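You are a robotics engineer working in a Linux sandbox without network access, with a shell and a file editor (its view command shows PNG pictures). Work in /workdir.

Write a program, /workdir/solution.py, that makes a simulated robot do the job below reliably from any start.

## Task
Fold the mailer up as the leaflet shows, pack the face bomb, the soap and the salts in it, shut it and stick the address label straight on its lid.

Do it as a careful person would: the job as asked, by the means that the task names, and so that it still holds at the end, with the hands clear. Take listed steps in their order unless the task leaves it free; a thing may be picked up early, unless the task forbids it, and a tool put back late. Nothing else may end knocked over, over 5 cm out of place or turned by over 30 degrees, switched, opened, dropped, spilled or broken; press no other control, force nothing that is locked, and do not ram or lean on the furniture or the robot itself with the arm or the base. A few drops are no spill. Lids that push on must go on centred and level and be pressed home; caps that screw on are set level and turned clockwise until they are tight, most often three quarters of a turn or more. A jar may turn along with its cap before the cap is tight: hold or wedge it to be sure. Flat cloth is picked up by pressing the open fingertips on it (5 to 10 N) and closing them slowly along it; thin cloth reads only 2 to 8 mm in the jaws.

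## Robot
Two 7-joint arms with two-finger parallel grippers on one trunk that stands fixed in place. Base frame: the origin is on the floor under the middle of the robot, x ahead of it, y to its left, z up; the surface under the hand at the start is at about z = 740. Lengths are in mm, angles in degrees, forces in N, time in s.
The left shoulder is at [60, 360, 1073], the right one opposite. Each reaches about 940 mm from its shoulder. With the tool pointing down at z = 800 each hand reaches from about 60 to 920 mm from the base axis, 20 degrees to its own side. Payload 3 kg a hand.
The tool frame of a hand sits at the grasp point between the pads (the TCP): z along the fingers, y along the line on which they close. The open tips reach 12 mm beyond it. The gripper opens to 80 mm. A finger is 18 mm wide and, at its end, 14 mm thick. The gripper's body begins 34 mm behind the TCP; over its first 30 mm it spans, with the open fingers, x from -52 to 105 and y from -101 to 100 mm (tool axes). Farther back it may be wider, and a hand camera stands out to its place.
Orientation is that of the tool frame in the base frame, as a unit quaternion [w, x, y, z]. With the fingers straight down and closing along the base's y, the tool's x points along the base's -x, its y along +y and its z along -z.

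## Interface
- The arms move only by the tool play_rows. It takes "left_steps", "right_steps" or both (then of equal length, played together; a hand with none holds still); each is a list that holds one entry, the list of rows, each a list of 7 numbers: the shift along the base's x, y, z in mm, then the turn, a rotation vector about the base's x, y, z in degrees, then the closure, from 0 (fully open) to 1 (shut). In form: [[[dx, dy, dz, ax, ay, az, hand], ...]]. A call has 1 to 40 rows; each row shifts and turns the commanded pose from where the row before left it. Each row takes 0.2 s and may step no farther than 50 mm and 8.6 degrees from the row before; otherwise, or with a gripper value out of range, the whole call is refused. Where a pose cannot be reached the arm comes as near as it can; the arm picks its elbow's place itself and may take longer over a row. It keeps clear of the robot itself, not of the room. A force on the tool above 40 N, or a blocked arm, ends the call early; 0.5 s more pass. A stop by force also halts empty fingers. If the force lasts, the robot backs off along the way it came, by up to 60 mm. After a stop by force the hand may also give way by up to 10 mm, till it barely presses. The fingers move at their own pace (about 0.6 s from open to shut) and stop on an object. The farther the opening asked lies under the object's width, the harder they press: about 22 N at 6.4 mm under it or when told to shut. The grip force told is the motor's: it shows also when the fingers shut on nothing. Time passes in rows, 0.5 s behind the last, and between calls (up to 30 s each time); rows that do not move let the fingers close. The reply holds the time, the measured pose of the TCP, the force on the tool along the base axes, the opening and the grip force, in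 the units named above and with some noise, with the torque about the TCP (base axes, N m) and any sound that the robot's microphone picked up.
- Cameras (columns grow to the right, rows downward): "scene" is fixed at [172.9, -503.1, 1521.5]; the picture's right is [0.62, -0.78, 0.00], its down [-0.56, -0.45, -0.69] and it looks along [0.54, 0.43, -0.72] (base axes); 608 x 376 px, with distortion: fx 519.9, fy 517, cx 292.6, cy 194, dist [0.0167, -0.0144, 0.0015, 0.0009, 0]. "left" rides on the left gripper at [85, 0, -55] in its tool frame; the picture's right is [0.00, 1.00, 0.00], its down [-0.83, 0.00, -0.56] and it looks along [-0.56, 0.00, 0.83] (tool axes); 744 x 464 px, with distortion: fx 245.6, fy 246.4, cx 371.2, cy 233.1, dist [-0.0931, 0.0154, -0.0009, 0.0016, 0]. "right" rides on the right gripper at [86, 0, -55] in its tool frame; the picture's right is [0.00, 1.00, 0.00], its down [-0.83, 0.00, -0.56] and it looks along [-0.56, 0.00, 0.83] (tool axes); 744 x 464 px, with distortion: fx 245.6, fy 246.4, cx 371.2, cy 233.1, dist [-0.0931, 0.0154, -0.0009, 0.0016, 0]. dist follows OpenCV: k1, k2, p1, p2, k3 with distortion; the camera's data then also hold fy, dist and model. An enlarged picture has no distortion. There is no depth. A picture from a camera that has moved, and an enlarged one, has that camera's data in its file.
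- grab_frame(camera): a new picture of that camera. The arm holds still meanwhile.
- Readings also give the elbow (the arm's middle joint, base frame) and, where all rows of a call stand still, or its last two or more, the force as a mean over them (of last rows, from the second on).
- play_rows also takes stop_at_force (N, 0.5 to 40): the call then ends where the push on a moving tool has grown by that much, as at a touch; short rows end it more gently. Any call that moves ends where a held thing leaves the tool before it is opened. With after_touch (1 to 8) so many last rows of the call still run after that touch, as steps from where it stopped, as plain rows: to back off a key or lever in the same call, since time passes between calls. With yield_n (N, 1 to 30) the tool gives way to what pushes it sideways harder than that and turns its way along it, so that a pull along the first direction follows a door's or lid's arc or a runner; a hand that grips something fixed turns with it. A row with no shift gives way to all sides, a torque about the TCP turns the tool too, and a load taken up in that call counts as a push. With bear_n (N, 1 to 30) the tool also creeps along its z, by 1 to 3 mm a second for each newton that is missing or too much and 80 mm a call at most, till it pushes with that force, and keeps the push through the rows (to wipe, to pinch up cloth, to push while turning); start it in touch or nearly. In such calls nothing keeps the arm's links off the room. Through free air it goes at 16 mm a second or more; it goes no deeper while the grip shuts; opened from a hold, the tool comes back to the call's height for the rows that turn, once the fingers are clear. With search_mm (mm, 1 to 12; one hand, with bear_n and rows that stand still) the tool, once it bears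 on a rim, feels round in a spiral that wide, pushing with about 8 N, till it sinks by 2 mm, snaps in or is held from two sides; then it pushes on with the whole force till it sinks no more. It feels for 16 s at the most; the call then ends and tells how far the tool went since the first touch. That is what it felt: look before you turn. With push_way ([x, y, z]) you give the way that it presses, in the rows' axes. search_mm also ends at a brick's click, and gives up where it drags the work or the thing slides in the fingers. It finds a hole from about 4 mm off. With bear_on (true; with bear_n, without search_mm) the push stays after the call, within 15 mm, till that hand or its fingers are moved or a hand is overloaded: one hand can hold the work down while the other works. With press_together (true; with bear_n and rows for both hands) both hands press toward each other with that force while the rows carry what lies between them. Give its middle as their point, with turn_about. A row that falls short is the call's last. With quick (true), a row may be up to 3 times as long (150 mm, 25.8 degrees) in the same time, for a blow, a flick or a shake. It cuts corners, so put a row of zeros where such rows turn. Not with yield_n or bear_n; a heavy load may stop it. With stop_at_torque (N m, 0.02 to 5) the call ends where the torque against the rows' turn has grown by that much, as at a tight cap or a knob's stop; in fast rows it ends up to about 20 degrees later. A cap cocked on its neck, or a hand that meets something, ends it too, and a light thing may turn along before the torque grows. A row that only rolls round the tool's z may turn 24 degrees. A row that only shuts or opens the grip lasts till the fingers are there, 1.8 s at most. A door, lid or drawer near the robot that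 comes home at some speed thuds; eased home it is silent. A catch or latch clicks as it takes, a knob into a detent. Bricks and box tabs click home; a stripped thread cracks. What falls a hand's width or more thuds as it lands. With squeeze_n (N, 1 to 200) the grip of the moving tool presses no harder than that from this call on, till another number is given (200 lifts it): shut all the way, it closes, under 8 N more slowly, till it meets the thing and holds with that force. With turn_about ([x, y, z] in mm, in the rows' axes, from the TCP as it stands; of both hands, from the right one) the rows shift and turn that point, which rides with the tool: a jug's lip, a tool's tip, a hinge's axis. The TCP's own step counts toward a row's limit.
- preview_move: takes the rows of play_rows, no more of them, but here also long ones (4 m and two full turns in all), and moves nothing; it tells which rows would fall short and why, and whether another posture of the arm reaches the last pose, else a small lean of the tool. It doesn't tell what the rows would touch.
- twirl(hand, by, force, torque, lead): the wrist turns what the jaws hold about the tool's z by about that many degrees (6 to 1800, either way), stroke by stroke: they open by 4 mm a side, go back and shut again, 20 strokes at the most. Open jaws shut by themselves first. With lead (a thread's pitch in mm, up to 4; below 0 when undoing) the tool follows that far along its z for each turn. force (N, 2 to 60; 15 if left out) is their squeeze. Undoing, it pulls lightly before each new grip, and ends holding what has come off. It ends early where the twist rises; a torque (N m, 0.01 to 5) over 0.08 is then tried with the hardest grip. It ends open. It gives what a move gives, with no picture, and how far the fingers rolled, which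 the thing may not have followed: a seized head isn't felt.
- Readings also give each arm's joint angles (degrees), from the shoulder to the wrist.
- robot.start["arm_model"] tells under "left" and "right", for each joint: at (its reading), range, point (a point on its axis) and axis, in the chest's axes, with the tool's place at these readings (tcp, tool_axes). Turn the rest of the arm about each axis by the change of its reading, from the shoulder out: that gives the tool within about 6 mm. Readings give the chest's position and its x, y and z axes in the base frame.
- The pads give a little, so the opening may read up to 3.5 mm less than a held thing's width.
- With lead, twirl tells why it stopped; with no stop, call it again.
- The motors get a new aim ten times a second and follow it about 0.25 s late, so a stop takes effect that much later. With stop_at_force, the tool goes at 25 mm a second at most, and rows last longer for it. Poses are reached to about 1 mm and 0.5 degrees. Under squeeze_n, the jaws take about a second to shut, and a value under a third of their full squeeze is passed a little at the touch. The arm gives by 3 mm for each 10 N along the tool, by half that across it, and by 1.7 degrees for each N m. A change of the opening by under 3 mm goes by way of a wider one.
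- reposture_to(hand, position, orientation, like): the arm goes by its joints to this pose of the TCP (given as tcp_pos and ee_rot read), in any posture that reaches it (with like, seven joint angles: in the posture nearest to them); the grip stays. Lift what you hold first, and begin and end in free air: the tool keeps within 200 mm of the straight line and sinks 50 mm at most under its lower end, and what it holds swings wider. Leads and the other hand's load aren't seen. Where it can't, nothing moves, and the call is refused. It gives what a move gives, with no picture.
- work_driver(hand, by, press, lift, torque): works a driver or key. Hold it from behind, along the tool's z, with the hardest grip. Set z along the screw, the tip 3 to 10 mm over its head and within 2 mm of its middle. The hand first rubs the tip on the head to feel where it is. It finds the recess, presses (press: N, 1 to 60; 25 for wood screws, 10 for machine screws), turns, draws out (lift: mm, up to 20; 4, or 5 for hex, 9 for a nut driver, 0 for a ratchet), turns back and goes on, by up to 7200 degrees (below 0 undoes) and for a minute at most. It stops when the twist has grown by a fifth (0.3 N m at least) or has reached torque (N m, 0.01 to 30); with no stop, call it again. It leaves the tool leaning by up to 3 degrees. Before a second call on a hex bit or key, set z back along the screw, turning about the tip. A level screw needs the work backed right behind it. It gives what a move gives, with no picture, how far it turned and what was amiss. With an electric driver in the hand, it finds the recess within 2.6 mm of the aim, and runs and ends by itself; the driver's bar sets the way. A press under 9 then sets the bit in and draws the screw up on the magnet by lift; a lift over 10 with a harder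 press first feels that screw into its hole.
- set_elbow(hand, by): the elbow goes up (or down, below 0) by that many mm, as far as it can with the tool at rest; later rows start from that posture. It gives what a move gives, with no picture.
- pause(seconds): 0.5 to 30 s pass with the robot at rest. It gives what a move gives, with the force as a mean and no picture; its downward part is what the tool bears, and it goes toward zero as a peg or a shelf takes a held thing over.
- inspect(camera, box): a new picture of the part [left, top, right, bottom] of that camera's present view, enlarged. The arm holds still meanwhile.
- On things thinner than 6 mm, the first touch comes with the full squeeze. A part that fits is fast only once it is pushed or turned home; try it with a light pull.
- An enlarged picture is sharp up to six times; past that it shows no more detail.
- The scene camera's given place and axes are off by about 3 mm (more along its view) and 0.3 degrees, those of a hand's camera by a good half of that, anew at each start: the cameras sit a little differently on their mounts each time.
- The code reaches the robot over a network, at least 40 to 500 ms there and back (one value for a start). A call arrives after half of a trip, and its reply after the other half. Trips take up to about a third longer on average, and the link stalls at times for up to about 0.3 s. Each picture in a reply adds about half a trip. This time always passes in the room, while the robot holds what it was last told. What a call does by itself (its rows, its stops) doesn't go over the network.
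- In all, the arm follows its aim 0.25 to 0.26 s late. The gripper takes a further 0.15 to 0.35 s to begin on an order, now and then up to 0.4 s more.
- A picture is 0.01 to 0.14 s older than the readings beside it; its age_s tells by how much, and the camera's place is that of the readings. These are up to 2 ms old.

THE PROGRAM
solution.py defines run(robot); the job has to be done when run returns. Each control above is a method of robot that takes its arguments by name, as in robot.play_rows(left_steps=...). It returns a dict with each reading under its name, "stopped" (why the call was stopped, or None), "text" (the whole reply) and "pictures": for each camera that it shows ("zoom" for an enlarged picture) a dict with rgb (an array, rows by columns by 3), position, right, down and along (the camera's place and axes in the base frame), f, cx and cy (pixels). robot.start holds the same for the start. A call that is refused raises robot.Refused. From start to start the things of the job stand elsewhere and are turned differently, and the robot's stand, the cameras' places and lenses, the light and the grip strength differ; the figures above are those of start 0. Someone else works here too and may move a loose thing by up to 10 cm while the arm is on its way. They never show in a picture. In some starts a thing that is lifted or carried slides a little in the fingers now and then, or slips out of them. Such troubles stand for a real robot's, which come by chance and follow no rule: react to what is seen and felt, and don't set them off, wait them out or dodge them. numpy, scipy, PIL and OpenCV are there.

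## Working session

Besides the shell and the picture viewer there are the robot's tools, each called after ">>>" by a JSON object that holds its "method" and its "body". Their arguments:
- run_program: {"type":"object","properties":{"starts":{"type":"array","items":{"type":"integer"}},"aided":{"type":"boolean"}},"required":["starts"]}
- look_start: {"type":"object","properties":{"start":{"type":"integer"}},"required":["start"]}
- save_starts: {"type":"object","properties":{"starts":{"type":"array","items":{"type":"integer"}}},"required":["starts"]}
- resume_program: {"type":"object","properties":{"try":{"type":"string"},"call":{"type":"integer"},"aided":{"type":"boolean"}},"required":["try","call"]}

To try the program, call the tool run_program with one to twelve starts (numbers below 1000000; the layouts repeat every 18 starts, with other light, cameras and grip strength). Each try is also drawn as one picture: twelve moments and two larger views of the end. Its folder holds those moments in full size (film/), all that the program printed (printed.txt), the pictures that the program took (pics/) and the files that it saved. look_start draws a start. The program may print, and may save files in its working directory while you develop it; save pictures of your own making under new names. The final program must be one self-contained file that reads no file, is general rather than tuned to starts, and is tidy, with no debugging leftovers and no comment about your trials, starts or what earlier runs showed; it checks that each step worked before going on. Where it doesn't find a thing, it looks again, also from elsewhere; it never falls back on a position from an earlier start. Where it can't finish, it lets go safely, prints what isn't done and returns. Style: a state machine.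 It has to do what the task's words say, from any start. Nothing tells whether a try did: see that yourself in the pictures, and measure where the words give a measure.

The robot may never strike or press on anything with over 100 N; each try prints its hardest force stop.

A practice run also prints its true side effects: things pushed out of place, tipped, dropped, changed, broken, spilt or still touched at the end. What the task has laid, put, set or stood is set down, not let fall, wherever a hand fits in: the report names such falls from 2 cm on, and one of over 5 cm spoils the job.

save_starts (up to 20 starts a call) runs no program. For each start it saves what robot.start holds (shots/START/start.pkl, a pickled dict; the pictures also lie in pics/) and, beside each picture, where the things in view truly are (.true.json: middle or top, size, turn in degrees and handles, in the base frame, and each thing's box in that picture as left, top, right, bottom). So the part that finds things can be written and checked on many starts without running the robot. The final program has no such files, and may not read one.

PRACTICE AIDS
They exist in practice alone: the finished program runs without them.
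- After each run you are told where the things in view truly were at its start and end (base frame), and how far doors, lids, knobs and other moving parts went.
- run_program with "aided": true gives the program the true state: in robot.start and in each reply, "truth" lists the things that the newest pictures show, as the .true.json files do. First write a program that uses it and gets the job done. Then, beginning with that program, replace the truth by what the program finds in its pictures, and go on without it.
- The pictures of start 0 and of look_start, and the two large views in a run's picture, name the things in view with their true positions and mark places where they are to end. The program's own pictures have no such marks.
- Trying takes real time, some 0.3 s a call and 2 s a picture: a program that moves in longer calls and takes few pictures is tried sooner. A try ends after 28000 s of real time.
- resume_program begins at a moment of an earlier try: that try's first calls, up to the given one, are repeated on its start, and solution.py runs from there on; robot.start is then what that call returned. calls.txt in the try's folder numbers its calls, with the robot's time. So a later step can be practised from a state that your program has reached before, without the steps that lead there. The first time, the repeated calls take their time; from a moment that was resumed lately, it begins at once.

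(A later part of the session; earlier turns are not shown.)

```bash
cd /workdir; head -c 29000 src/s5_steps.py
```

```text
# ------------------------------------------------------------------------------ laying out the blank

def survey(job):
    """Find all things, and correct the hand cameras' mounts on the flat blank."""
    arms = job.arms
    found, views = job.scan({"blank": BLANK, "label": FEEDER, **GOODS})
    blank, job.feeder, job.goods = found.pop("blank"), found.pop("label"), found
    first, middle, last = (frame.origin[:2] for frame in job.goods.values())
    job.tray = Frame(*(first + middle + last) / 3, bearing(*(last - first)))
    x, y, _ = blank.point(*BLANK_MIDDLE)
    for head in (170, 90, 10):
        arms.move_both({hand: [ROOM(min(x, 620) + 40 * cos(head), y - 170 * SIDE[hand], 150, -SIDE[hand] * head)]
                        for hand in HANDS})
        views += map(arms.view, HANDS)
    rough = Mailer(x=blank.origin[0], y=blank.origin[1], yaw=blank.yaw)
    job.mailer = refine(views, refine(views, rough, list(rough)), list(rough), [arms.mounts[hand] for hand in HANDS])
    if min(share_found([view], job.mailer) for view in views[-8:]) < 0.6:
        raise Trouble("the blank does not look as expected")


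# Inner corners of the blank's right half that shut fingertips fit into: u, v and the way out.
NOOKS = ((155, -61.4, -45), (155, 61.4, 45), (90.7, 217.4, 35))
OPPOSITE_NOOKS = ((0, 2), (2, 0), (0, 1), (1, 0))


def in_nook(spot, nook, side, gap=0.5):
    u, v, head = NOOKS[nook]
    return Frame(*spot, side)(u + gap * cos(head), v + gap * sin(head), 1.8, head, -12, at=HEEL)


def best_nooks(route):
    """The nook and side for each hand that serve for most of a route, and that part of it."""
    choices = []
    for (a, b), side in product(OPPOSITE_NOOKS, (1, -1)):
        lines = [in_nook(spot, a, side).place - in_nook(spot, b, -side).place for spot in route]
        skew = vec(*(abs(bearing(y, x)) for x, y, _ in lines))
        count = int(np.cumprod(skew < 58).sum())
        choices.append((count, -skew[:count].max(initial=0), {L: (a, side), R: (b, -side)}))
    count, _, nooks = max(choices, key=lambda choice: choice[:2])
    return nooks, route[:count]


def place_blank(job):
    """Slide the flat blank to a good spot, caught between the fingertips of both hands."""
    arms = job.arms
    for _ in range(6):
        goal = job.better_spot()
        if goal is None:
            return
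        nooks, route = best_nooks(job.route(goal))
        first, last = ({hand: in_nook(spot, *nooks[hand], gap=7) for hand in HANDS} for spot in route[[0, -1]])
        arms.move_both({hand: [ROOM(*first[hand].place[:2], 130, -90 * SIDE[hand]), first[hand].up(90)]
                        for hand in HANDS})
        if share_found([arms.view(hand) for hand in HANDS], job.mailer) < 0.5:
            raise Trouble("the blank has been moved")
        arms.move_both({hand: [first[hand].up(12), 30, first[hand].up(3)] for hand in HANDS}, rest=2)
        lag = {hand: arms.lag(hand) for hand in HANDS}
        arms.move_both({hand: [5, first[hand].by(lag[hand]), 15, in_nook(route[0], *nooks[hand]).by(lag[hand])]
                        for hand in HANDS})
        spots = [spot for a, b in zip(route, route[1:])
                 for spot in np.linspace(a, b, int(np.abs((b - a) / (10, 10, 3)).max()) + 2)[1:]]
        for k in range(0, len(spots), 5):
            for hand in HANDS:
                lag[hand][2] += np.clip(arms.lag(hand)[2] - lag[hand][2], -0.4, 1)
            arms.move_both({hand: [in_nook(spot, *nooks[hand]).by(lag[hand]) for spot in spots[k:k + 5]]
                            for hand in HANDS})
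        arms.move_both({hand: [20, last[hand].by(lag[hand]).up(1), 240, last[hand].up(150)] for hand in HANDS})
        job.mailer.update(zip(SPOT, route[-1]))
        job.measure([arms.view(hand) for hand in HANDS])
    raise Trouble("the blank does not follow the hands")


# ------------------------------------------------------------------------------ folding

def require(job, name, least, most=180):
    if not least <= job.mailer[name] <= most:
        raise Trouble(f"the {name} stands at {job.mailer[name]:.0f} degrees")


def lift_edge(job, way, u, radius, push, pitch, bite):
    """Raise the blank's front edge (way -1) or far edge (1) by friction on the shut fingers.

    The hand rolls as it rises, so that more of the finger overlaps the edge. bite tells, by the
    edge's height, how far to push inward. Gives the pose on the edge as a function of its angle.
    """
    arms, frame = job.arms, job.mailer.frame()

    def on_edge(angle, inward, pitch=pitch):
        v = 54 + (radius - inward) * cos(angle) + 1.5 * sin(angle)
        z = 1.5 + (radius - inward * min(1, angle / 30)) * sin(angle) - 1.5 * cos(angle)
        head, roll = way * np.interp(z, (12, 26), (-83, -90)), way * min(23, 1.72 * z)
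        return frame(u, way * v, z + 0.5, head, -pitch, roll, at=(8.7, way * FINGER, 12.2))

    start, inward, outward = on_edge(0, -5), 1.5, frame.shift(0, way)
    arms.move(R, start.up(50), start.up(6), 20, start.up(3), 4, start.up(1.5), rest=2)
    lag = arms.lag(R)[2]
    arms.move(R, 4, start.up(lag), on_edge(0, inward).up(lag), rest=2)
    while (force := arms.force(R) @ outward) < push - 1.5:
        inward += (push - force) / 3
        if inward > 10:
            raise Trouble("the fingers do not meet the blank's edge")
        arms.move(R, 4, on_edge(0, inward).up(lag), rest=2)

    def arc(angle, *lean):
        pose = on_edge(angle, np.interp(radius * sin(angle), *bite), *lean)
        return pose.by(outward * (force / 3 - inward)).up(lag)

    heights = vec(2, 4, 7, 10, 13, 16, 20, 23, 26)
    arms.move(R, 40, *map(arc, np.degrees(np.arcsin(heights / radius))), rest=2)
    if arms.force(R) @ outward < 1.5:
        raise Trouble("the blank's edge has slipped off the fingers")
    return arc


def fold_front_wall(job):
    """The left hand pins the base, the right one bends the wall over until it stays upright."""
    job.look("front wall")
    if job.mailer["front wall"] < 15 and job.better_spot() is not None:
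        place_blank(job)
        job.look()
    arms, frame = job.arms, job.mailer.frame()

    def on_wall(angle, radius, roll=0, gap=1.5):
        v, z = 54 + radius * cos(angle) + gap * sin(angle), 1.5 + radius * sin(angle) - gap * cos(angle)
        return frame(18, -v, z, 90, -np.interp(angle, (95, 145), (34, 47)), -roll, at=(8.7, -FINGER, 12.2))

    pin, outward, angle = frame(-10, 26, 3.3, 90, 26, width=70, at=TOE), frame.shift(0, -1), job.mailer["front wall"]
    arms.move_both({L: [frame(-100, 0, 200, 180, width=70), pin.up(100), pin.up(10)],
                    R: [frame(120, -140, 160, 80)]})
    arms.press(L, pin, 24, -4.5 * outward)
    if angle < 22:
        arc, slack = lift_edge(job, -1, 18, 58, 7.5, 0, ((0, 20, 40), (2.5, 3, 1.5))), 0
        for stage in ((30, 6), (34, 13), (38, 20), (44, 28)):
            slack += (arms.force(R) @ outward - 8) / 3.5
            arms.move(R, 40, arc(*stage).by(outward * min(slack, 4)), rest=2)
            if arms.force(R) @ outward < 1.5:
                raise Trouble("the front wall has slipped off the fingers")
        arms.move(R, 60, on_wall(55, 50, 10, 2.5))
    else:
        under = on_wall(min(angle, 70) - 12, 54, gap=4)
        arms.move(R, under.by(25 * outward).up(50), 80, under.by(12 * outward), 40, under)
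    arms.move(R, 60, *(on_wall(angle, 49) for angle in range(65, 146, 10)), 20, on_wall(152, 51), rest=2)
    arms.pause(20)
    arms.move(R, 80, *(on_wall(angle, 52) for angle in (130, 110, 90, 70)), frame(32, -110, 90, 90, -25),
              240, frame(140, -130, 170, 60))
    arms.ease(L, pin.up(80), frame(-100, 0, 180, 170, width=70))
    job.expect({"front wall": 87, "left front ear": -11, "right front ear": -11})
    require(job, "front wall", 80)


def crease_back_wall(job):
    """Lift the far edge so high that the back wall keeps a bend."""
    arms, frame = job.arms, job.mailer.frame()
    pin = frame(0, -15, 3.3, pitch=6, width=70, at=TOE)
    arms.move_both({L: [pin.up(100)], R: [frame(240, 150, 170), frame(70, 240, 100, pitch=8)]})
    arms.move(L, 80, pin.up(10))
    arms.press(L, pin, 18, frame.shift(0, -3))
    arc = lift_edge(job, 1, 36, 214, 4.5, -8, ((0, 40, 80, 120, 160), (1.5, 2, 1.5, 0.7, -0.5)))
    arms.move(R, 80, *map(arc, range(10, 31, 4)), 150, *map(arc, (38, 46, 54, 62, 70, 70, 70, 60, 50, 40, 30)),
              frame(70, 265, 125, pitch=8), 240, frame(150, 200, 220))
    arms.ease(L, 40, pin.up(40), 240, pin.up(110))
    job.expect({"back wall": 18, "rock": 0, "lid": 5, "flap": 1})
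    require(job, "back wall", 9)


def fold_back_wall(job):
    """The left hand pins the left side, the right one carries the lid over and leans on it."""
    arms, frame = job.arms, job.mailer.frame()

    def behind(angle, radius, pitch, drop=0, u=0):
        v, z = 54 + radius * cos(angle) + 1.5 * sin(angle), 1.5 + radius * sin(angle) - 1.5 * cos(angle)
        return frame(u, v, z - drop, pitch=pitch, at=TOE)

    _, v, z = job.mailer.point("flap", 0, 268)
    pin = job.mailer.frame(L)(182, 0, 3.3, 0, 16, width=66, at=TOE)
    arms.move_both({L: [pin.up(100), pin.up(40), 40, pin.up(10)], R: [frame(200, min(v, 150) + 40, 220, -70)]})
    arms.press(L, pin, 27)
    way_out = [frame(0, 12, 76, pitch=-42), frame(10, 62, 88, pitch=-45), frame(110, 95, 90, pitch=-45),
               frame(190, 90, 115, pitch=-40)]
    if job.mailer["back wall"] < 65:
        arc = [behind(angle, 213, np.interp(angle, (30, 50), (8, 0)), 14, 65 - angle / 2)
               for angle in np.linspace(bearing(v - 54, z) + 8, 90, 8)]
        arms.move(R, frame(50, v + 19, z + 60, pitch=8, at=TOE), frame(50, v + 19, z - 24, pitch=8, at=TOE),
                  60, *arc, 120, *(behind(angle, 198, 90 - angle) for angle in (100, 110, 122)))
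    else:
        arms.move(R, *way_out[:1:-1], 60, way_out[1])
    arms.move(R, 80, behind(120, 88, -38), 50, behind(130, 88, -35), behind(140, 88, -30),
              20, behind(151, 88, -28), rest=2)
    arms.pause(20)
    arms.move(R, 120, *way_out)
    arms.ease(L, pin.up(90))
    job.expect({"back wall": 87, "lid": 13, "flap": 2, "left back ear": -8, "right back ear": -8})
    require(job, "back wall", 80)


# For each angle of a back ear: the hand's head, pitch, roll and opening.
BACK_EAR = {-8: (0, 31, -5, 80), 10: (-8, 31, -3, 70), 30: (-20, 31, 0, 56), 50: (-38, 30, 6, 42),
            70: (-62, 28, 12, 36), 90: (-86, 28, 9, 36), 110: (-91, 28, 4, 30), 130: (-90, 30, 3, 20),
            142: (-90, 31, 4, 20), 154: (-89, 32, 5, 20)}
FRONT_EAR = ((134, -85, 22, -90, 0, 0), (137, -56, 22, -80, 0, 4), (135, -44, 22, -75, 3, 8),
             (128, -30, 22, -70, 8, 12), (117, -20, 23, -70, 10, 14), (103, -16, 24, -75, 11, 14),
             (88, -18, 25, -82, 10, 14), (74, -29, 26, -90, 6, 14))


def fold_ears(job, hand):
    """Turn both ears of one side in over the base."""
    job.pinch(OTHER[hand], "front", EAR_ROOM * (SIDE[hand], 1, 1))
    arms, frame = job.arms, job.mailer.frame(hand)
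    back, front = f"{hand} back ear", f"{hand} front ear"
    hinge = job.mailer.point("back wall", 0, 88)[1]

    def on_back_ear(angle, head, pitch, roll, width):
        u, v = 95 + 43 * cos(angle) + 1.5 * sin(angle), hinge - 43 * sin(angle) + 1.5 * cos(angle)
        return frame(u, v, np.interp(angle, (0, 50), (39, 36)), head, pitch, roll, width, (-8.7, -width / 2, 12.2))

    if job.mailer[back] < 82:
        way = [on_back_ear(angle, *hold) for angle, hold in BACK_EAR.items()]
        start = way[0].by(frame.shift(2, 5 - 0.8 * min(job.mailer[back], 0)))
        arms.move(hand, start.by(frame.shift(45, 0, 75)), 100, start.by(frame.shift(14, 0, 35)), 60, start, *way)
        arms.pause(8)
        arms.move(hand, 80, *way[-2:4:-1], way[5].by(frame.shift(15, -5, 40)), 240, frame(150, -30, 100, -90, 10))
    if min(job.mailer[back], job.mailer[front]) < 82:
        way = [frame(*pose) for pose in FRONT_EAR]
        arms.move(hand, way[0].up(65), 100, way[0], 60, *way[1:], rest=20)
        arms.move(hand, 80, *way[-2:2:-1], frame(135, -25, 85), 240, frame(180, -40, 130, -70))
    job.expect({"back wall": 74, back: 88, front: 92}, "lid")
    require(job, back, 78)
    require(job, front, 78)


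def side_panels(hand):
    return [f"{hand} {part}" for part in ("outer wall", "wall top", "inner wall")]


def square_back_wall(job, hand):
    """Pull the back wall upright by pressing down on its ear."""
    arms, frame = job.arms, job.mailer.frame(hand)
    arms.move(hand, frame(150, -25, 110, -90, 20), frame(97, 30, 80, -95, 30), 40, frame(97, 32, 62, -95, 30),
              15, frame(97, 26, 55, -95, 31), frame(96, 18, 49, -95, 33), frame(96, 14, 45, -95, 33))
    arms.pause(10)
    arms.move(hand, 30, frame(96, 14, 62, -95, 33), 240, frame(95, 0, 80, -95, 33), frame(150, -25, 100))
    job.expect({"back wall": 86}, "lid")


def raise_side(job, hand):
    """The holder tilts the mailer, the other hand goes under the side's edge and keeps it up."""
    arms, frame, holder = job.arms, job.mailer.frame(hand), OTHER[hand]
    level = arms.aim[holder]

    def tilted(pose, share):
        pose = pose.turned(frame.point(-100, 0), frame.shift(0, -frame.side), 12 * share)
        return pose.up(22 * share)

    def holding(share):
        return tilted(level.turned(frame.point(0, -54), frame.axes[:, 0], 4 * share), share)

    def under_edge(share, outward=0):
        u, _, z = np.abs(frame.local(tilted(frame(98.2, 0, 1.5, at=(0, 0, 0)), share).place))
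        return frame(u + np.sqrt(121 ** 2 - (86 - z) ** 2) - 11 + outward, -4, 62, 0, 21, at=HEEL)

    shares = np.linspace(0, 1, 16)
    arms.move(hand, under_edge(1, 30).up(50))
    arms.move_both({holder: map(holding, shares), hand: [under_edge(1, 30)]})
    arms.move(hand, 40, under_edge(1), rest=2)
    arms.move_both({holder: map(holding, shares[::-1]), hand: map(under_edge, shares[::-1])}, rest=2)


def fold_side_wall(job, hand):
    """Stand the outer wall up, roll the inner wall over the ears and press until its tabs click."""
    job.pinch(OTHER[hand], "front")
    if job.mailer["back wall"] < 85:
        square_back_wall(job, hand)
    arms, frame = job.arms, job.mailer.frame(hand)
    outer, top, inner = side_panels(hand)

    def on_wall(angle, head, pitch, roll, at, width=0):
        u, z = 98.2 + 105 * cos(angle) + 1.5 * sin(angle), 1.5 + 105 * sin(angle) - 1.5 * cos(angle)
        return frame(u, -10, z, head, pitch, roll, width, at)

    raise_side(job, hand)
    back = (0, 30 + FINGER, 12.2)
    leaning = on_wall(60, -84, 15, 26, (0, FINGER, 12.2))
    astride = frame(94.5, 4, 24, -90, 6, width=60)
    arms.move(hand, 60, on_wall(46, -10, 24, 5, HEEL), on_wall(49, -35, 24, 15, (-8.7, 7, 12.2)),
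              on_wall(54, -60, 18, 24, (-8.7, FINGER, 12.2)), leaning, leaning.grip(60),
              on_wall(82, -88, 15, 20, back, 60), on_wall(92, -90, 15, 16, back, 60),
              *(frame(u, -10, z, -90, 15, roll, 60, back) for u, z, roll in ((78, 102, 12), (60, 91, 6), (50, 77, 0))),
              40, frame(93, -5, 60, -90, 10, width=60), frame(93, -2, 45, -90, 8, width=60), astride)
    arms.clicks = 0
    arms.move(hand, *map(astride.grip, (36, 18, 9.5)), 8, frame(94.5, 2, 10, -90, 6, width=9.5), rest=3)
    for _ in range(8):
        latched = arms.clicks
        arms.move(hand, 8, arms.aim[hand].by((arms.force(hand) - 26 * Z) / STIFFNESS), rest=20)
        if latched:
            break
    arms.move(hand, arms.aim[hand].grip(30), 12, astride.grip(30), 80, frame(95, -15, 100, -90, 10, width=30),
              240, frame(170, -40, 140, -70))
    if not arms.clicks:
        raise Trouble(f"the tabs of the {inner} have not clicked")
    job.mailer.update({top: 88, inner: 92, f"{hand} back ear": 90, f"{hand} front ear": 90})
    job.expect({"back wall": 83, outer: 90}, "lid")
    require(job, outer, 82)


# ------------------------------------------------------------------------------ packing

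# How a good is gripped (its width, how high over its foot, how far off its middle), and the
# hand's place and lean when it sets the good down in the mailer.
Packing = namedtuple("Packing", "width height off u v pitch roll")
PACKING = {"face bomb": Packing(46, 4, 0, -46, 12, 8, 12), "soap": Packing(44, 6, 0, 45, 18, 12, -12),
           "salts": Packing(40, 12, 10, -1, -14, 0, 0)}
INSIDE = rectangle(-88, 88, -52, 52)


def open_lid(job):
    """Bend the lid back, so that a hand fits into the mailer."""
    job.pinch(L, "front")
    frame = job.mailer.frame()
    job.arms.move(R, frame(170, -20, 150, -80, 25), frame(70, 5, 140, -90, 30), 80, frame(70, 125, 140, -90, 30), rest=10)
    job.arms.move(R, frame(70, 10, 130, -90, 30), frame(200, -20, 160))
    job.expect({"lid": -13})
    require(job, "lid", -45, -4)


def pack(job, name):
    """Take one of the goods from wherever it lies and set it down in the mailer."""
    job.let_go()
    job.look()
    arms, frame, looks, how = job.arms, job.mailer.frame(), GOODS[name], PACKING[name]
    arms.move(R, frame(280, -40, 200, -25, width=80))
    good = job.look_down(L, looks, job.goods[name])
    if not good:
        job.goods.update(job.scan({name: looks})[0])
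        raise Trouble(f"the {name} has moved")
    job.goods[name] = good
    if outside(borders(INSIDE), frame.local(good.origin)) < 0:
        return

    def check_grip():
        if not 15 < arms.pose(L).width < how.width + 4:
            raise Trouble(f"the {name} is not in the jaws")

    head = 180 if looks.period == 1 else 160 + wrap(good.yaw - 70, 180)
    foot = 4 if outside(borders(TRAY_OUTLINE), job.tray.local(good.origin)) < 0 else 0
    grasp = Frame(*good.origin[:2], head)(how.off, 0, foot + how.height, 0, how.pitch, width=how.width + 18)
    arms.move(L, grasp.up(70), 100, grasp.up(20), 40, grasp, grasp.grip(0), rest=1, squeeze_n=200)
    check_grip()
    put = frame(how.u, how.v, CARD + how.height + how.width / 2 * sin(abs(how.roll)), -90, how.pitch, how.roll)
    arms.move(L, 60, grasp.grip(0).up(20), 200, grasp.grip(0).up(80), frame(-160, -20, 90, -90, how.pitch),
              frame(how.u / 2, -10, 90, -90, how.pitch), 100, frame(0.8 * how.u, how.v, 60, -90, how.pitch, how.roll),
              60, put.up(14))
    check_grip()
    arms.move(L, 15, put.up(-2), stop_at_force=3)
    free = arms.aim[L].grip(arms.pose(L).width + 8)
    arms.move(L, free, free, 40, free.by(frame.shift(-how.u / 10, -2, 22)),
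              100, frame(0.6 * how.u, -10, 80, -90, how.pitch, width=free.width), 240, frame(-20, -20, 170, width=80))
    job.goods[name] = Frame(*frame.point(how.u, how.v + how.off)[:2], frame.yaw)
    if not pinpoint(arms.view(L), looks, job.goods[name]):
        raise Trouble(f"the {name} does not show in the mailer")


# ------------------------------------------------------------------------------ shutting

WING = ((119, 80, 120, 0, 28), (126, 55, 120, -15, 28), (125, 34, 120, -35, 28), (116, 22, 120, -50, 28),
        (105, 18, 120, -62, 28), (92, 20, 120, -72, 28), (82, 24, 120, -80, 28), (72, 33, 120, -86, 30),
        (68, 44, 120, -90, 31))


def fold_wing(job, hand):
    """Bend one of the lid's wings forward until it stays square."""
    job.pinch(OTHER[hand], "side")
    arms, frame, wing = job.arms, job.mailer.frame(hand), f"{hand} wing"
    aside, way = frame(200, 0, 150, -20, 28), [frame(*pose) for pose in WING]
    arms.move(hand, aside, frame(185, 108, 120, 0, 28), 100, frame(117, 108, 120, 0, 28), 60, *way, rest=25)
    arms.move(hand, 100, *way[-2:2:-1], frame(150, 10, 120, -40, 28), aside)
    job.expect({"lid": -3, wing: 91})
    require(job, wing, 85)


def fold_flap(job):
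    """Start the flap's crease in the jaws, then buckle it forward with the palm."""
    job.pinch(L, "side")
    arms, frame = job.arms, job.mailer.frame()

    def palm(v, z, width=80):
        return frame(20, v, z - 35, 0, 20, width=width)

    def holding(lid, flap, width=0):
        v, z = LID_HINGE + LID_LENGTH * vec(-sin(lid), cos(lid)) + (1, 0)
        return palm(v, z + 53.5, width).turned(frame.point(0, v, z), frame.shift(1, 0), lid + flap)

    arms.move(R, frame(170, 30, 260, 0, 20, width=80), holding(-5, 5, 80).up(60), 100, holding(-5, 5, 80), holding(-5, 5),
              50, holding(-20, 32), holding(-30, 55), rest=10)
    arms.move(R, 50, holding(-15, 26), holding(-15, 26, 80), 60, palm(84, 216), 20, palm(84, 208), palm(70, 198),
              40, palm(58, 180), palm(48, 164), rest=2)
    arms.move(R, 100, palm(58, 190), palm(50, 260), 240, frame(170, 30, 260, 0, 20))
    job.let_go()
    job.expect({"lid": -3, "flap": 48})
    require(job, "flap", 35)


def shut_lid(job):
    """The left hand tucks the flap in. The right one backs the box and pushes the lid with its palm."""
    arms, frame = job.arms, job.mailer.frame()

    def heel(v, z, pitch):
        return frame(-15, v, z, -90, pitch, width=76, at=HEEL)

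    def on_flap(angle, radius, pitch):
        return heel(*LID_HINGE + radius * vec(-cos(angle), sin(angle)), pitch)

    def behind(gape):
        roll, overhang, v = np.interp(gape, (0, 20, 48, 68), (0, 2, 18, 33)), 57, 56.5
        for _ in range(5):
            palm = (55.5 - v + overhang * cos(roll) - 46 * sin(roll)) * sin(gape) + 1.5
            z = LID_HINGE[1] + palm / cos(gape) - 46 * cos(roll) - overhang * sin(roll)
            v = 56.5 + np.clip(60 - z, 0, 35) * max(0, sin(19 - roll))
        firm = np.interp(gape, (42, 68), (1, 0))
        return frame(35, v - 3 * firm, z - 5 * firm, 0, 0, roll, 60, (0, 30 + FINGER, 12.2))

    _, v, z = job.mailer.point("flap", 0, 263.5)
    arms.move_both({L: [frame(-120, 0, 260, -110, 10, width=76), heel(50, 250, 5)],
                    R: [frame(200, 100, 150, 0, 10, width=60), behind(68).by(frame.shift(70, 15, 70))]})
    arms.move(L, 60, heel(v + 19, z + 3, 5), heel(v + 5, z - 8, 5), on_flap(68, 116, 12), on_flap(56, 109, 15))
    arms.move(R, behind(68).by(frame.shift(0, 15)), 30, behind(68))
    for gape, *tuck in ((58, 46, 103, 18), (50, 36, 99, 20), (42, 27, 97, 22), (33, 18, 97, 24),
                        (25, 10, 98, 26), (18, 5, 101, 28)):
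        arms.move_both({L: [on_flap(*tuck)], R: [behind(gape)]}, speed=40, spin=15)
        if arms.force(R)[2] > 24:
            raise Trouble("the lid is stuck")
    arms.move(L, 30, heel(-70, 80, 28), 100, heel(-110, 90, 20), 240, frame(-170, -90, 150, -130, width=76))
    for gape in (12, 6, 3, 0, -2):
        arms.move(R, 15, behind(gape), rest=4)
        if arms.force(R)[2] > 28:
            break
    arms.move(R, 20, behind(8), behind(8).by(frame.shift(0, 5, 30)), 100, frame(60, 80, 160, 0, width=60))
    job.mailer["flap"] = 90
    job.expect({"lid": 89})
    require(job, "lid", 78)
    press_lid(job, R, [(0, -34)], 6, width=70)
    job.expect({"lid": 91})
    require(job, "lid", 84)


def press_lid(job, hand, spots, force, width=0):
    """Press on the shut lid with the flat of the fingertips. Gives the heights at which it bore."""
    arms, frame, heights = job.arms, job.mailer.frame(hand), []
    for u, v in spots:
        pose = frame(u, v, LID_TOP, width=width)
        arms.move(hand, pose.up(22))
        arms.move(hand, 25, pose.up(2), 10, pose.up(-12), stop_at_force=force)
        heights.append(arms.pose(hand).point(TIP)[2] - TABLE)
        arms.move(hand, *[arms.aim[hand].up(-1)] * 3, 80, pose.up(22))
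    return heights


# ------------------------------------------------------------------------------ the label

# The jaws hold the label this far from its middle, leaning by this much.
LABEL_GRIP, LABEL_LEAN = 30, 42


def peel_label(job):
    """Peel the label off its feeder by the free end."""
    arms = job.arms
    label = job.look_down(R, FEEDER, job.feeder, head=-90)
    if not label or np.linalg.norm(label.origin - job.feeder.origin) > 15:
        job.feeder = job.scan({"label": FEEDER})[0]["label"]
        raise Trouble("the label's feeder has been moved")
    job.feeder = label

    def peeling(v, z, width=0, lean=LABEL_LEAN):
        return label(0, v - LABEL_GRIP, z, 0, 0, -lean, width)

    arms.move(R, peeling(-30, 150, 36, 20), peeling(-30, 85, 36), 40, peeling(0, 76, 36))
    arms.move(R, peeling(0, 76), squeeze_n=10)
    arms.move(R, 15, *(peeling(v, z) for v, z in ((1, 82), (4, 90), (8, 98), (12, 108), (16, 118), (25, 135))),
              40, peeling(30, 155))


def lay_label(job):
    """See how the label sits in the jaws, and roll it onto the lid from its far end."""
    arms, frame = job.arms, job.mailer.frame()

    def label_plane(pose):
        return pose.point(TIP) + LABEL_GRIP * pose.axes[:, 2], pose.axes @ rot(X, 90)

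    shown = frame(-35, 0, LID_TOP + 64, 90, 0, -LABEL_LEAN)
    arms.move_both({L: [frame(-160, 0, 250, 180, 20, width=80)], R: [120, shown.by(frame.shift(60, 0, 25)), shown]},
                   spin=30, rest=3)
    slip = pinpoint(arms.view(L).onto(*label_plane(arms.pose(R))), LABEL._replace(height=0), ROOM, 30)
    if not slip:
        raise Trouble("the label does not show in the jaws", "peel label")
    print("DEV slip", slip.origin[:2].round(1), slip.yaw)

    def laying(v, z):
        pose = frame(0, v, LID_TOP + z, 0, 0, -LABEL_LEAN)
        middle, axes = label_plane(pose)
        return pose.by(-axes[:, :2] @ slip.origin[:2]).turned(middle, axes[:, 2], -slip.yaw)

    arms.move(R, 100, laying(2, 70), 20, *(laying(v, z) for v, z in ((2, 55), (-7, 45), (-14, 34), (-19, 23), (-22.5, 14))),
              spin=30)
    pin = job.mailer.frame(L)(8, 30, LID_TOP + 1, 45, 28, at=TOE)
    arms.move(L, pin.by(frame.shift(-110, 40, 70)), pin.by(frame.shift(-15, 10, 20)), 60, pin.up(6), 10, pin.up(-3), rest=2)
    free = arms.aim[R].by(-6 * arms.aim[R].axes[:, 1]).grip(12)
    arms.move(R, 30, free, rest=4)
    arms.move(R, 10, free.by(frame.shift(0, -20)), 40, free.by(frame.shift(0, -35, 30)), 240, frame(150, -100, 170, -10))
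    arms.ease(L, pin.up(40), frame(-30, 0, 120))


def press_label(job):
    """Press the label down along its length, and see how it lies."""
    frame = job.mailer.frame()
    press_lid(job, L, [(0, v) for v in (34, 18, 2, -14, -30)], 5, width=8)
    job.arms.move(L, frame(0, 50, 190, width=80))
    view = job.arms.view(L)
    job.look("lid")
    label = pinpoint(view, LABEL, job.mailer.frame(), 30)
    if not label or abs(wrap(label.yaw - job.mailer["yaw"])) > 6:
        print("Not done: the label does not lie straight on the lid")
    require(job, "lid", 82)
```

```bash
cd /workdir; cat src/s6_job.py; cat src/d_spy.py; cat lg; cat log
```

```text
# ------------------------------------------------------------------------------ the state machine

# A step's action with its arguments, and the creases that a failed attempt may leave at any angle.
Step = namedtuple("Step", "action arguments creases", defaults=((), ()))
BACK = ("back wall", "rock", "lid", "flap")
STEPS = {"survey": Step(survey),
         "place blank": Step(place_blank),
         "front wall": Step(fold_front_wall, (), ["front wall"]),
         "back crease": Step(crease_back_wall, (), BACK),
         "back wall": Step(fold_back_wall, (), BACK),
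         **{f"{hand} ears": Step(fold_ears, [hand], ["back wall", f"{hand} back ear", f"{hand} front ear"])
            for hand in (R, L)},
         **{f"{hand} wall": Step(fold_side_wall, [hand], ["back wall", "lid", *side_panels(hand)]) for hand in HANDS},
         "open lid": Step(open_lid, (), ["lid"]),
         **{name: Step(pack, [name]) for name in GOODS},
         **{f"{hand} wing": Step(fold_wing, [hand], ["lid", f"{hand} wing"]) for hand in HANDS},
         "flap": Step(fold_flap, (), ["lid", "flap"]),
         "shut lid": Step(shut_lid, (), ["lid", "flap"]),
         "peel label": Step(peel_label),
         "lay label": Step(lay_label),
         "press label": Step(press_label)}
NEXT = dict(zip(STEPS, [*list(STEPS)[1:], "done"]))
MOST_FAILURES = 5


class Job(Bench):
    """Goes through the steps. After a failure it clears the hands, looks, and tries again."""

    def __init__(self, robot):
        super().__init__(robot)
        self.state = self.pending = "survey"
        self.failures = Counter()

    def work(self):
        while self.state not in ("done", "stopped"):
            self.state = self.step()

    def step(self):
        """Do what the present state asks for, and give the next one."""
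        try:
            if self.state == "recover":
                self.clear_hands()
                if self.mailer:
                    self.look(*STEPS[self.pending].creases)
                return self.pending
            if self.state == "give up":
                names = list(STEPS)
                print("Not done:", ", ".join(names[names.index(self.pending):]))
                self.clear_hands()
                self.let_go()
                return "stopped"
            STEPS[self.state].action(self, *STEPS[self.state].arguments)
            return NEXT[self.state]
        except (Trouble, self.arms.robot.Refused) as trouble:
            print(f"{self.state}: {trouble}")
            if self.state == "give up":
                return "stopped"
            if self.state in STEPS:
                self.pending = getattr(trouble, "back_to", None) or self.state
            self.failures[self.state] += 1
            return "recover" if self.failures[self.state] < MOST_FAILURES else "give up"

    def clear_hands(self):
        """Take the working hand away. The other one keeps its hold if that is still good."""
        for hand in self.free_hands():
            self.arms.back_off(hand)
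        if self.hold and self.arms.pose(self.hold[0]).width < 1.5:
            self.let_go()


def run(robot):
    Job(robot).work()


# ---------------------------------------------------------------- development shim
import pickle, sys, time, traceback, builtins
RESUME = None; UNTIL = None; LOG = []; STATES = []; JOB = []; COUNT = [0]
def print(*a): LOG.append({'n': COUNT[0], 'say': ' '.join(map(str, a))[:420 if a[0] == 'EXC' else 130]})
def plain(o):
    if isinstance(o, Mailer): return 'Mailer(%s)' % plain(dict(o))
    if isinstance(o, Frame): return 'Frame(%r,%r,%r,%r)' % (*map(float, o.origin[:2]), float(o.yaw), o.side)
    if isinstance(o, np.ndarray): return 'np.array(%r)' % o.tolist()
    if isinstance(o, dict): return '{' + ','.join(plain(k) + ':' + plain(v) for k, v in o.items() if k not in ('robot', 'reading', 'arms', 'failures')) + '}'
    if hasattr(o, '_fields'): return type(o).__name__ + '(' + ','.join(map(plain, o)) + ')'
    if isinstance(o, (list, tuple, set)): return type(o).__name__ + '([' + ','.join(map(plain, o)) + '])'
    return repr(o.item() if isinstance(o, np.generic) else o)
class Spy:
    def __init__(s, robot):
        s.robot, s.start, s.Refused = robot, robot.start, robot.Refused; s.keep('start', {}, robot.start)
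    def keep(s, name, kw, r):
        e = {k: v for k, v in r.items() if k not in ('pictures', 'arm_model')}
        e.update(n=COUNT[0], call=name, cpu=time.process_time(), where=[(f.name, f.lineno) for f in traceback.extract_stack()[:-2] if f.filename == plain.__code__.co_filename])
        e['pictures'] = {c: dict(p, rgb=cv2.imencode('.png', np.uint8(p['rgb']))[1].tobytes()) for c, p in (r.get('pictures') or {}).items()}
        if JOB: e['mailer'] = dict(JOB[0].mailer or {}); e['mounts'] = {c: m.copy() for c, m in JOB[0].arms.mounts.items()}
        LOG.append(e)
    def __getattr__(s, name):
        def call(**kw):
            COUNT[0] += 1; r = getattr(s.robot, name)(**kw); s.keep(name, kw, r); return r
        return call
def true_mailer(truth,m):
    T={t['name'][7:].replace('tuck ','').replace('lid wing','wing'):t for t in truth or [] if t['name'].startswith('mailer')}
    m=m.changed({n:t['now'] for n,t in T.items() if 'now' in t})
    if '' in T: m=m.changed({'x':T['']['centre'][0],'y':T['']['centre'][1],'yaw':m['yaw']+wrap(T['']['yaw']-m['yaw'])})
    piv=[n for n in T if 'pivot' in T[n] and 'ear' not in n and 'wing' not in n and (PANELS[n].parent=='base' or PANELS[n].parent in T and PANELS[PANELS[n].parent].parent in list(T)+['base'])]
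    def res(x):
        k=m.changed(zip(('x','y','yaw'),x)); Rs,ts=k.panels()
        r=[(Rs[NAMES.index(n)]@(PANELS[n].out*PANELS[n].at)+ts[NAMES.index(n)]-T[n]['pivot'])[:2] for n in piv]
        return np.concatenate(r+[(x-[m['x'],m['y'],m['yaw']])*(1 if '' in T else .01)])
    return m.changed(zip(('x','y','yaw'),least_squares(res,[m['x'],m['y'],m['yaw']]).x))

TRUTH = False; _measure = Bench.measure
def measure(job, views, names=()):
    LOG.append({'n': COUNT[0], 'measure': len(views), 'names': names, 'before': dict(job.mailer)}); e = LOG[-1]
    if not TRUTH: _measure(job, views, names)
    else: job.mailer = true_mailer([t for e in LOG[-1-len(views):-1] for t in e.get('truth') or []], job.mailer)
    e['after'] = dict(job.mailer)
Bench.measure = measure
class Enough(BaseException): pass
def run(robot):
    if RESUME: COUNT[0] = RESUME['n']
    job = Job(Spy(robot)); JOB.append(job); step = job.step
    def logged():
        STATES.append({'n': COUNT[0], 'state': job.state, 'job': plain(job.__dict__), 'arms': plain(job.arms.__dict__)}); print('==', job.state)
        if job.state == UNTIL: raise Enough()
        return step()
    if RESUME: job.__dict__.update(eval(RESUME['job'])); job.arms.__dict__.update(eval(RESUME['arms']))
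    Job.step = lambda s: logged()
    try: trial(job) if 'trial' in globals() else job.work()
    except Enough: pass
    except Exception as x: print('EXC', repr(x)[:200], [f.name + ':%d' % f.lineno for f in traceback.extract_tb(x.__traceback__)][3:])
    finally: pickle.dump({'log': LOG, 'states': STATES}, open('S.pkl', 'wb'))
#!/bin/bash
/workdir/log "$@" | grep -v -e look: -e park: -e '^t=' | sed -E 's/^([0-9]+) [a-z_]*_?([a-z]{4}):[0-9]+/\1 \2/; s/ +$//' | cut -c1-140
#!/usr/bin/env python3
"""log RUN[_START] [from [to]] : calls of a run.  log RUN s : summaries of all its starts"""
import sys; sys.path.insert(0,'/workdir/src')
from tv import *
SH={'rock':'rock','front wall':'F','back wall':'B','lid':'lid','flap':'flap'}
for k in HANDS:
    for a,b in(('front ear','fe'),('back ear','be'),('wing','wg'),('outer wall','o'),('wall top','t'),('inner wall','i')): SH[k+' '+a]=b+k[0].upper()
f=lambda a,d=0:'('+','.join('%.*f'%(d,x+0) for x in a)+')'
def show(log,a,b,brief):
    m=None; fresh={}; seen={}; fr=ROOM; prev={}; line=''; clock=0
    for e in log:
        on=a<=e['n']<=b; clock=e.get('clock',clock)
        if 'say' in e:
            if brief and e['say'][:2]=='==': print('|%s@%d'%(e['say'][3:],e['n']),end=' ')
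            elif on: print('!%d'%e['n'],re.sub(r' \(the readings.*','',e['say']),end=' ' if brief else '\n')
            continue
        if 'measure' in e:
            if on and 'after' in e and m:
                k=Mailer(e['after']); d=vec(k['x']-m['x'],k['y']-m['y'],wrap(k['yaw']-m['yaw'])); aided='truth' in log[0]
                if brief: print(' '.join('%s=%.0f'%(SH[n],k[n])+('(true %.0f)'%m[n] if aided and abs(k[n]-m[n])>4 and e['n']-fresh.get(n,0)<3 else '?' if aided and e['n']-fresh.get(n,0)>=3 else '') for n in e['names']),f(d) if aided and np.abs(d).max()>2 else '',end=';')
                else: print('   seen',f([k['x'],k['y'],k['yaw']]),f(d,1),' '.join('%s=%.0f'%(SH[n],k[n]) for n in e['names']))
            continue
        if e.get('mailer'): fr=Mailer(e['mailer']).frame(); m=m or Mailer(e['mailer'])
        o=''
        for t in e.get('truth') or []: fresh[t['name'][7:].replace('tuck ','').replace('lid wing','wing')]=e['n']
        if m and e.get('truth') and (not brief or e['call']=='grab_frame' or 'park' in dict(e['where'])):
            m=true_mailer(e['truth'],m); d=vec(*fr.local(m.frame().origin)[:2],wrap(m['yaw']-fr.yaw))
            o=('M'+f(d)+' ' if np.abs(d).max()>1.5 else '')+' '.join('%s=%.0f'%(SH[n],m[n]) for n in SH if abs(m[n]-seen.get(n,0))>2.5 and not seen.update({n:m[n]}))
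        hs=''
        if 'left_tcp_pos' in e:
            for h in HANDS:
                p=fr.local(pose_of(e,h).point(TIP)); F=vec(*e.get(h+'_mean force',e[h+'_force']))@fr.axes; x=vec(*p,*F,e[h+'_width'])
                if np.abs(x-prev.get(h,0)).max()>2.5: hs+=h[0].upper()+f(p[:2])[:-1]+(',%.1f)' if p[2]<5 else ',%.0f)')%p[2]+(f(F) if np.abs(F).max()>1.8 else '')+('w%.0f'%x[6] if x[6]>.8 else '')+' '; prev[h]=x
        extra=' '.join(l[:130] for l in e['text'].split('\n') if l.startswith(('heard','stopped')) and 'as was asked' not in l or 'of reach' in l or 'fall short' in l)
        extra=re.sub(r' \(the readings are from after the stop\)|; the comm.*|the force on the tool passed its ','',extra)
        extra=re.sub(r'stopped in row . .*the held thing left the tool','',extra)
        extra=re.sub(r'stopped in row (\d+) \((.)\w+ hand\): limit at 40 N',r'JOLT \2 r\1',extra).replace('hand out of reach, approached as far as the arm can','').replace('heard: ','')
        if brief:
            if extra: print('[%d %s]'%(e['n'],extra),end=' ')
        elif on and (hs or o or extra): print(e['n'],'%s:%d'%[w for w in e['where'] if w[0] not in('move','move_both','view','<listcomp>','pause')][-1],hs+o,extra)
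    print('t=%.0f cpu=%.0f'%(clock,[e['cpu'] for e in log if 'cpu' in e][-1]-log[0]['cpu']))
if sys.argv[2:]==['s']:
    for d in sorted(glob.glob('/workdir/runs/%03d_*/S.pkl'%int(sys.argv[1]))): print('>>',d.split('/')[-2]); show(pickle.load(open(d,'rb'))['log'],0,1e9,True)
else: show(load(sys.argv[1]),*[*map(int,sys.argv[2:]),*[0,1e9][len(sys.argv)-2:]],False)
```

```bash
cd /workdir; ./log 69 s | head -c 9000
```

```text
>> 069_start100
|survey@0 |place blank@15  ; ; ;|front wall@43 F=1 ;[59 JOLT l r2] !62 front wall: the front wall has slipped off the fingers |recover@62 F=9 ;|front wall@69 F=9 ;F=90 feL=-23 feR=-22 ;|back crease@98 B=18? rock=0? lid=6? flap=1? (-3,-0,-0);|back wall@114 B=87? lid=12 flap=0 beL=-8 beR=-8 ;|right ears@126  ;[132 stopped in row 11 (right hand): limit at 51 N] [134 stopped in row 3 (right hand): limit at 48 N] !134 right ears: stopped in row 3 (right hand): the force on the tool passed its limit at 48 N |recover@134 B=82 beR=-8? feR=-29(true -23) ;|right ears@139 [140 stopped in row 10 (right hand): limit at 57 N] [143 stopped in row 3 (right hand): limit at 46 N] !143 right ears: stopped in row 3 (right hand): the force on the tool passed its limit at 46 N |recover@143 B=81 beR=-7? feR=-30(true -23) ;|right ears@147 [148 JOLT r r9] [151 stopped in row 4 (right hand): limit at 48 N] !151 right ears: stopped in row 4 (right hand): the force on the tool passed its limit at 48 N |recover@151 B=81 beR=-8? feR=-29(true -23) ;|right ears@156 [157 stopped in row 10 (right hand): limit at 48 N] [160 stopped in row 3 (right hand): limit at 53 N] !160 right ears: stopped in row 3 (right hand): the force on the tool passed its limit at 53 N |recover@160 B=80 beR=-8? feR=-30(true -23) ;|right ears@164 [165 JOLT r r9] [168 JOLT r r3] !168 right ears: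 stopped in row 3 (right hand): the force on the tool passed its limit at 40 N |give up@168 !168 Not done: right ears, left ears, left wall, right wall, open lid, face bomb, soap, salts, left wing, right wing, flap, shut lid, p t=350 cpu=34
>> 069_start101
|survey@0 |place blank@15  ; ; ;|front wall@58 F=-0 ;[82 JOLT l r3] F=90 feL=-25 feR=-25 ;|back crease@90 B=18? rock=0? lid=7? flap=2? (-3,0,-0);|back wall@104 B=87? lid=12 flap=0 beL=-8 beR=-8? ;|right ears@116  ;B=76 beR=86? feR=93 lid=9 ;|left ears@130  ; ;B=75 beL=91? feL=89 lid=9 ;|left wall@149 B=88 lid=8 ;[170 click, click] B=86 oL=90? lid=8 ;|right wall@173  ; ;[188 JOLT r r15] [190 click, click] B=86 oR=90? lid=9 ;|open lid@196 lid=-18 ;|face bomb@202  ;|soap@214  ;|salts@225  ;|left wing@237  (2,-1,-0);lid=0 wgL=95 ;|right wing@248  ; (2,1,-0);lid=2 wgR=95 (3,1,0);|flap@263 lid=-5? flap=48 ;|shut lid@270 lid=89? (-3,0,-0);lid=89? (-3,0,-0);|peel label@297 |lay label@302 !304 DEV slip [0.  4.2] 0 |press label@309 lid=89? (-3,0,-0);t=836 cpu=50
>> 069_start102
|survey@0 |place blank@15  ; ;|front wall@38 F=0 ;[58 JOLT r r2] F=14 feL=1 feR=-0 ;!70 front wall: the front wall stands at 14 degrees |recover@70 F=13 ;|front wall@75 F=14 ;F=90 feL=-26 feR=-25 ;|back crease@104 B=18? rock=0? lid=7? flap=1? (-3,0,-0);|back wall@118 B=87? lid=11 flap=-0 beL=-8 beR=-8 ;|right ears@133  ;B=76 beR=87? feR=90 lid=8 ;|left ears@146  ; ;B=75 beL=91? feL=91 lid=7 ;|left wall@166 B=88 lid=7 ;!187 left wall: the tabs of the left inner wall have not clicked |recover@187 B=86 lid=7 oL=64? tL=24? iL=-26? ;|left wall@191 [197 click, click] B=86 oL=90? lid=7 ;|right wall@203  ; ;[217 stopped in row 17 (left hand): limit at 43 N] !230 right wall: the tabs of the right inner wall have not clicked |recover@230 B=85 lid=7 oR=0? tR=-1? iR=1?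 ;|right wall@234 !249 right wall: the tabs of the right inner wall have not clicked |recover@249 B=86 lid=7 oR=52? tR=96? iR=13? ;|right wall@254 !269 right wall: the tabs of the right inner wall have not clicked |recover@269 B=91 lid=6 oR=8? tR=83? iR=96? ;|right wall@274 !289 right wall: the tabs of the right inner wall have not clicked |recover@289 B=86 lid=6 oR=1? tR=87? iR=90? ;|right wall@294 !309 right wall: the tabs of the right inner wall have not clicked |give up@309 !309 Not done: right wall, open lid, face bomb, soap, salts, left wing, right wing, flap, shut lid, peel label, lay label, press label t=983 cpu=60
>> 069_start103
|survey@0 |place blank@15  ; ; ;|front wall@48 F=0 ;[68 JOLT l r2] F=14 feL=0 feR=0 ;!80 front wall: the front wall stands at 14 degrees |recover@80 F=14 ;|front wall@85 F=14 ;F=87 feL=-12 feR=-12 ;|back crease@117 B=17? rock=0? lid=9? flap=2? (-2,-0,-0);|back wall@132 B=-22? lid=45? flap=-16? beL=10? beR=10(true 0) (10,-3,-0);!146 back wall: the back wall stands at -22 degrees |recover@146 B=-38? rock=0? lid=48? flap=-17? (12,-3,-0);|back wall@150 [156 JOLT r r9] [159 stopped in row 3 (right hand): limit at 41 N] !159 back wall: stopped in row 3 (right hand): the force on the tool passed its limit at 41 N |recover@159 B=11? rock=0? lid=12? flap=-1? ;|back wall@165 B=-15? lid=41? flap=-12? beL=7? beR=6(true 0) (8,-2,-0);!180 back wall: the back wall stands at -15 degrees |recover@180 B=12? rock=0? lid=19? flap=-0? ;|back wall@184 B=23? lid=25? flap=3? beL=-2 beR=-0? ;!199 back wall: the back wall stands at 23 degrees |recover@199 B=23? rock=0? lid=26? flap=3? ;|back wall@203 B=33? lid=79? flap=-9 beL=-3? beR=-0? ;!218 back wall: the back wall stands at 33 degrees |give up@218 !218 Not done: back wall, right ears, left ears, left wall, right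 wall, open lid, face bomb, soap, salts, left wing, right wing, flap,  t=567 cpu=66
```

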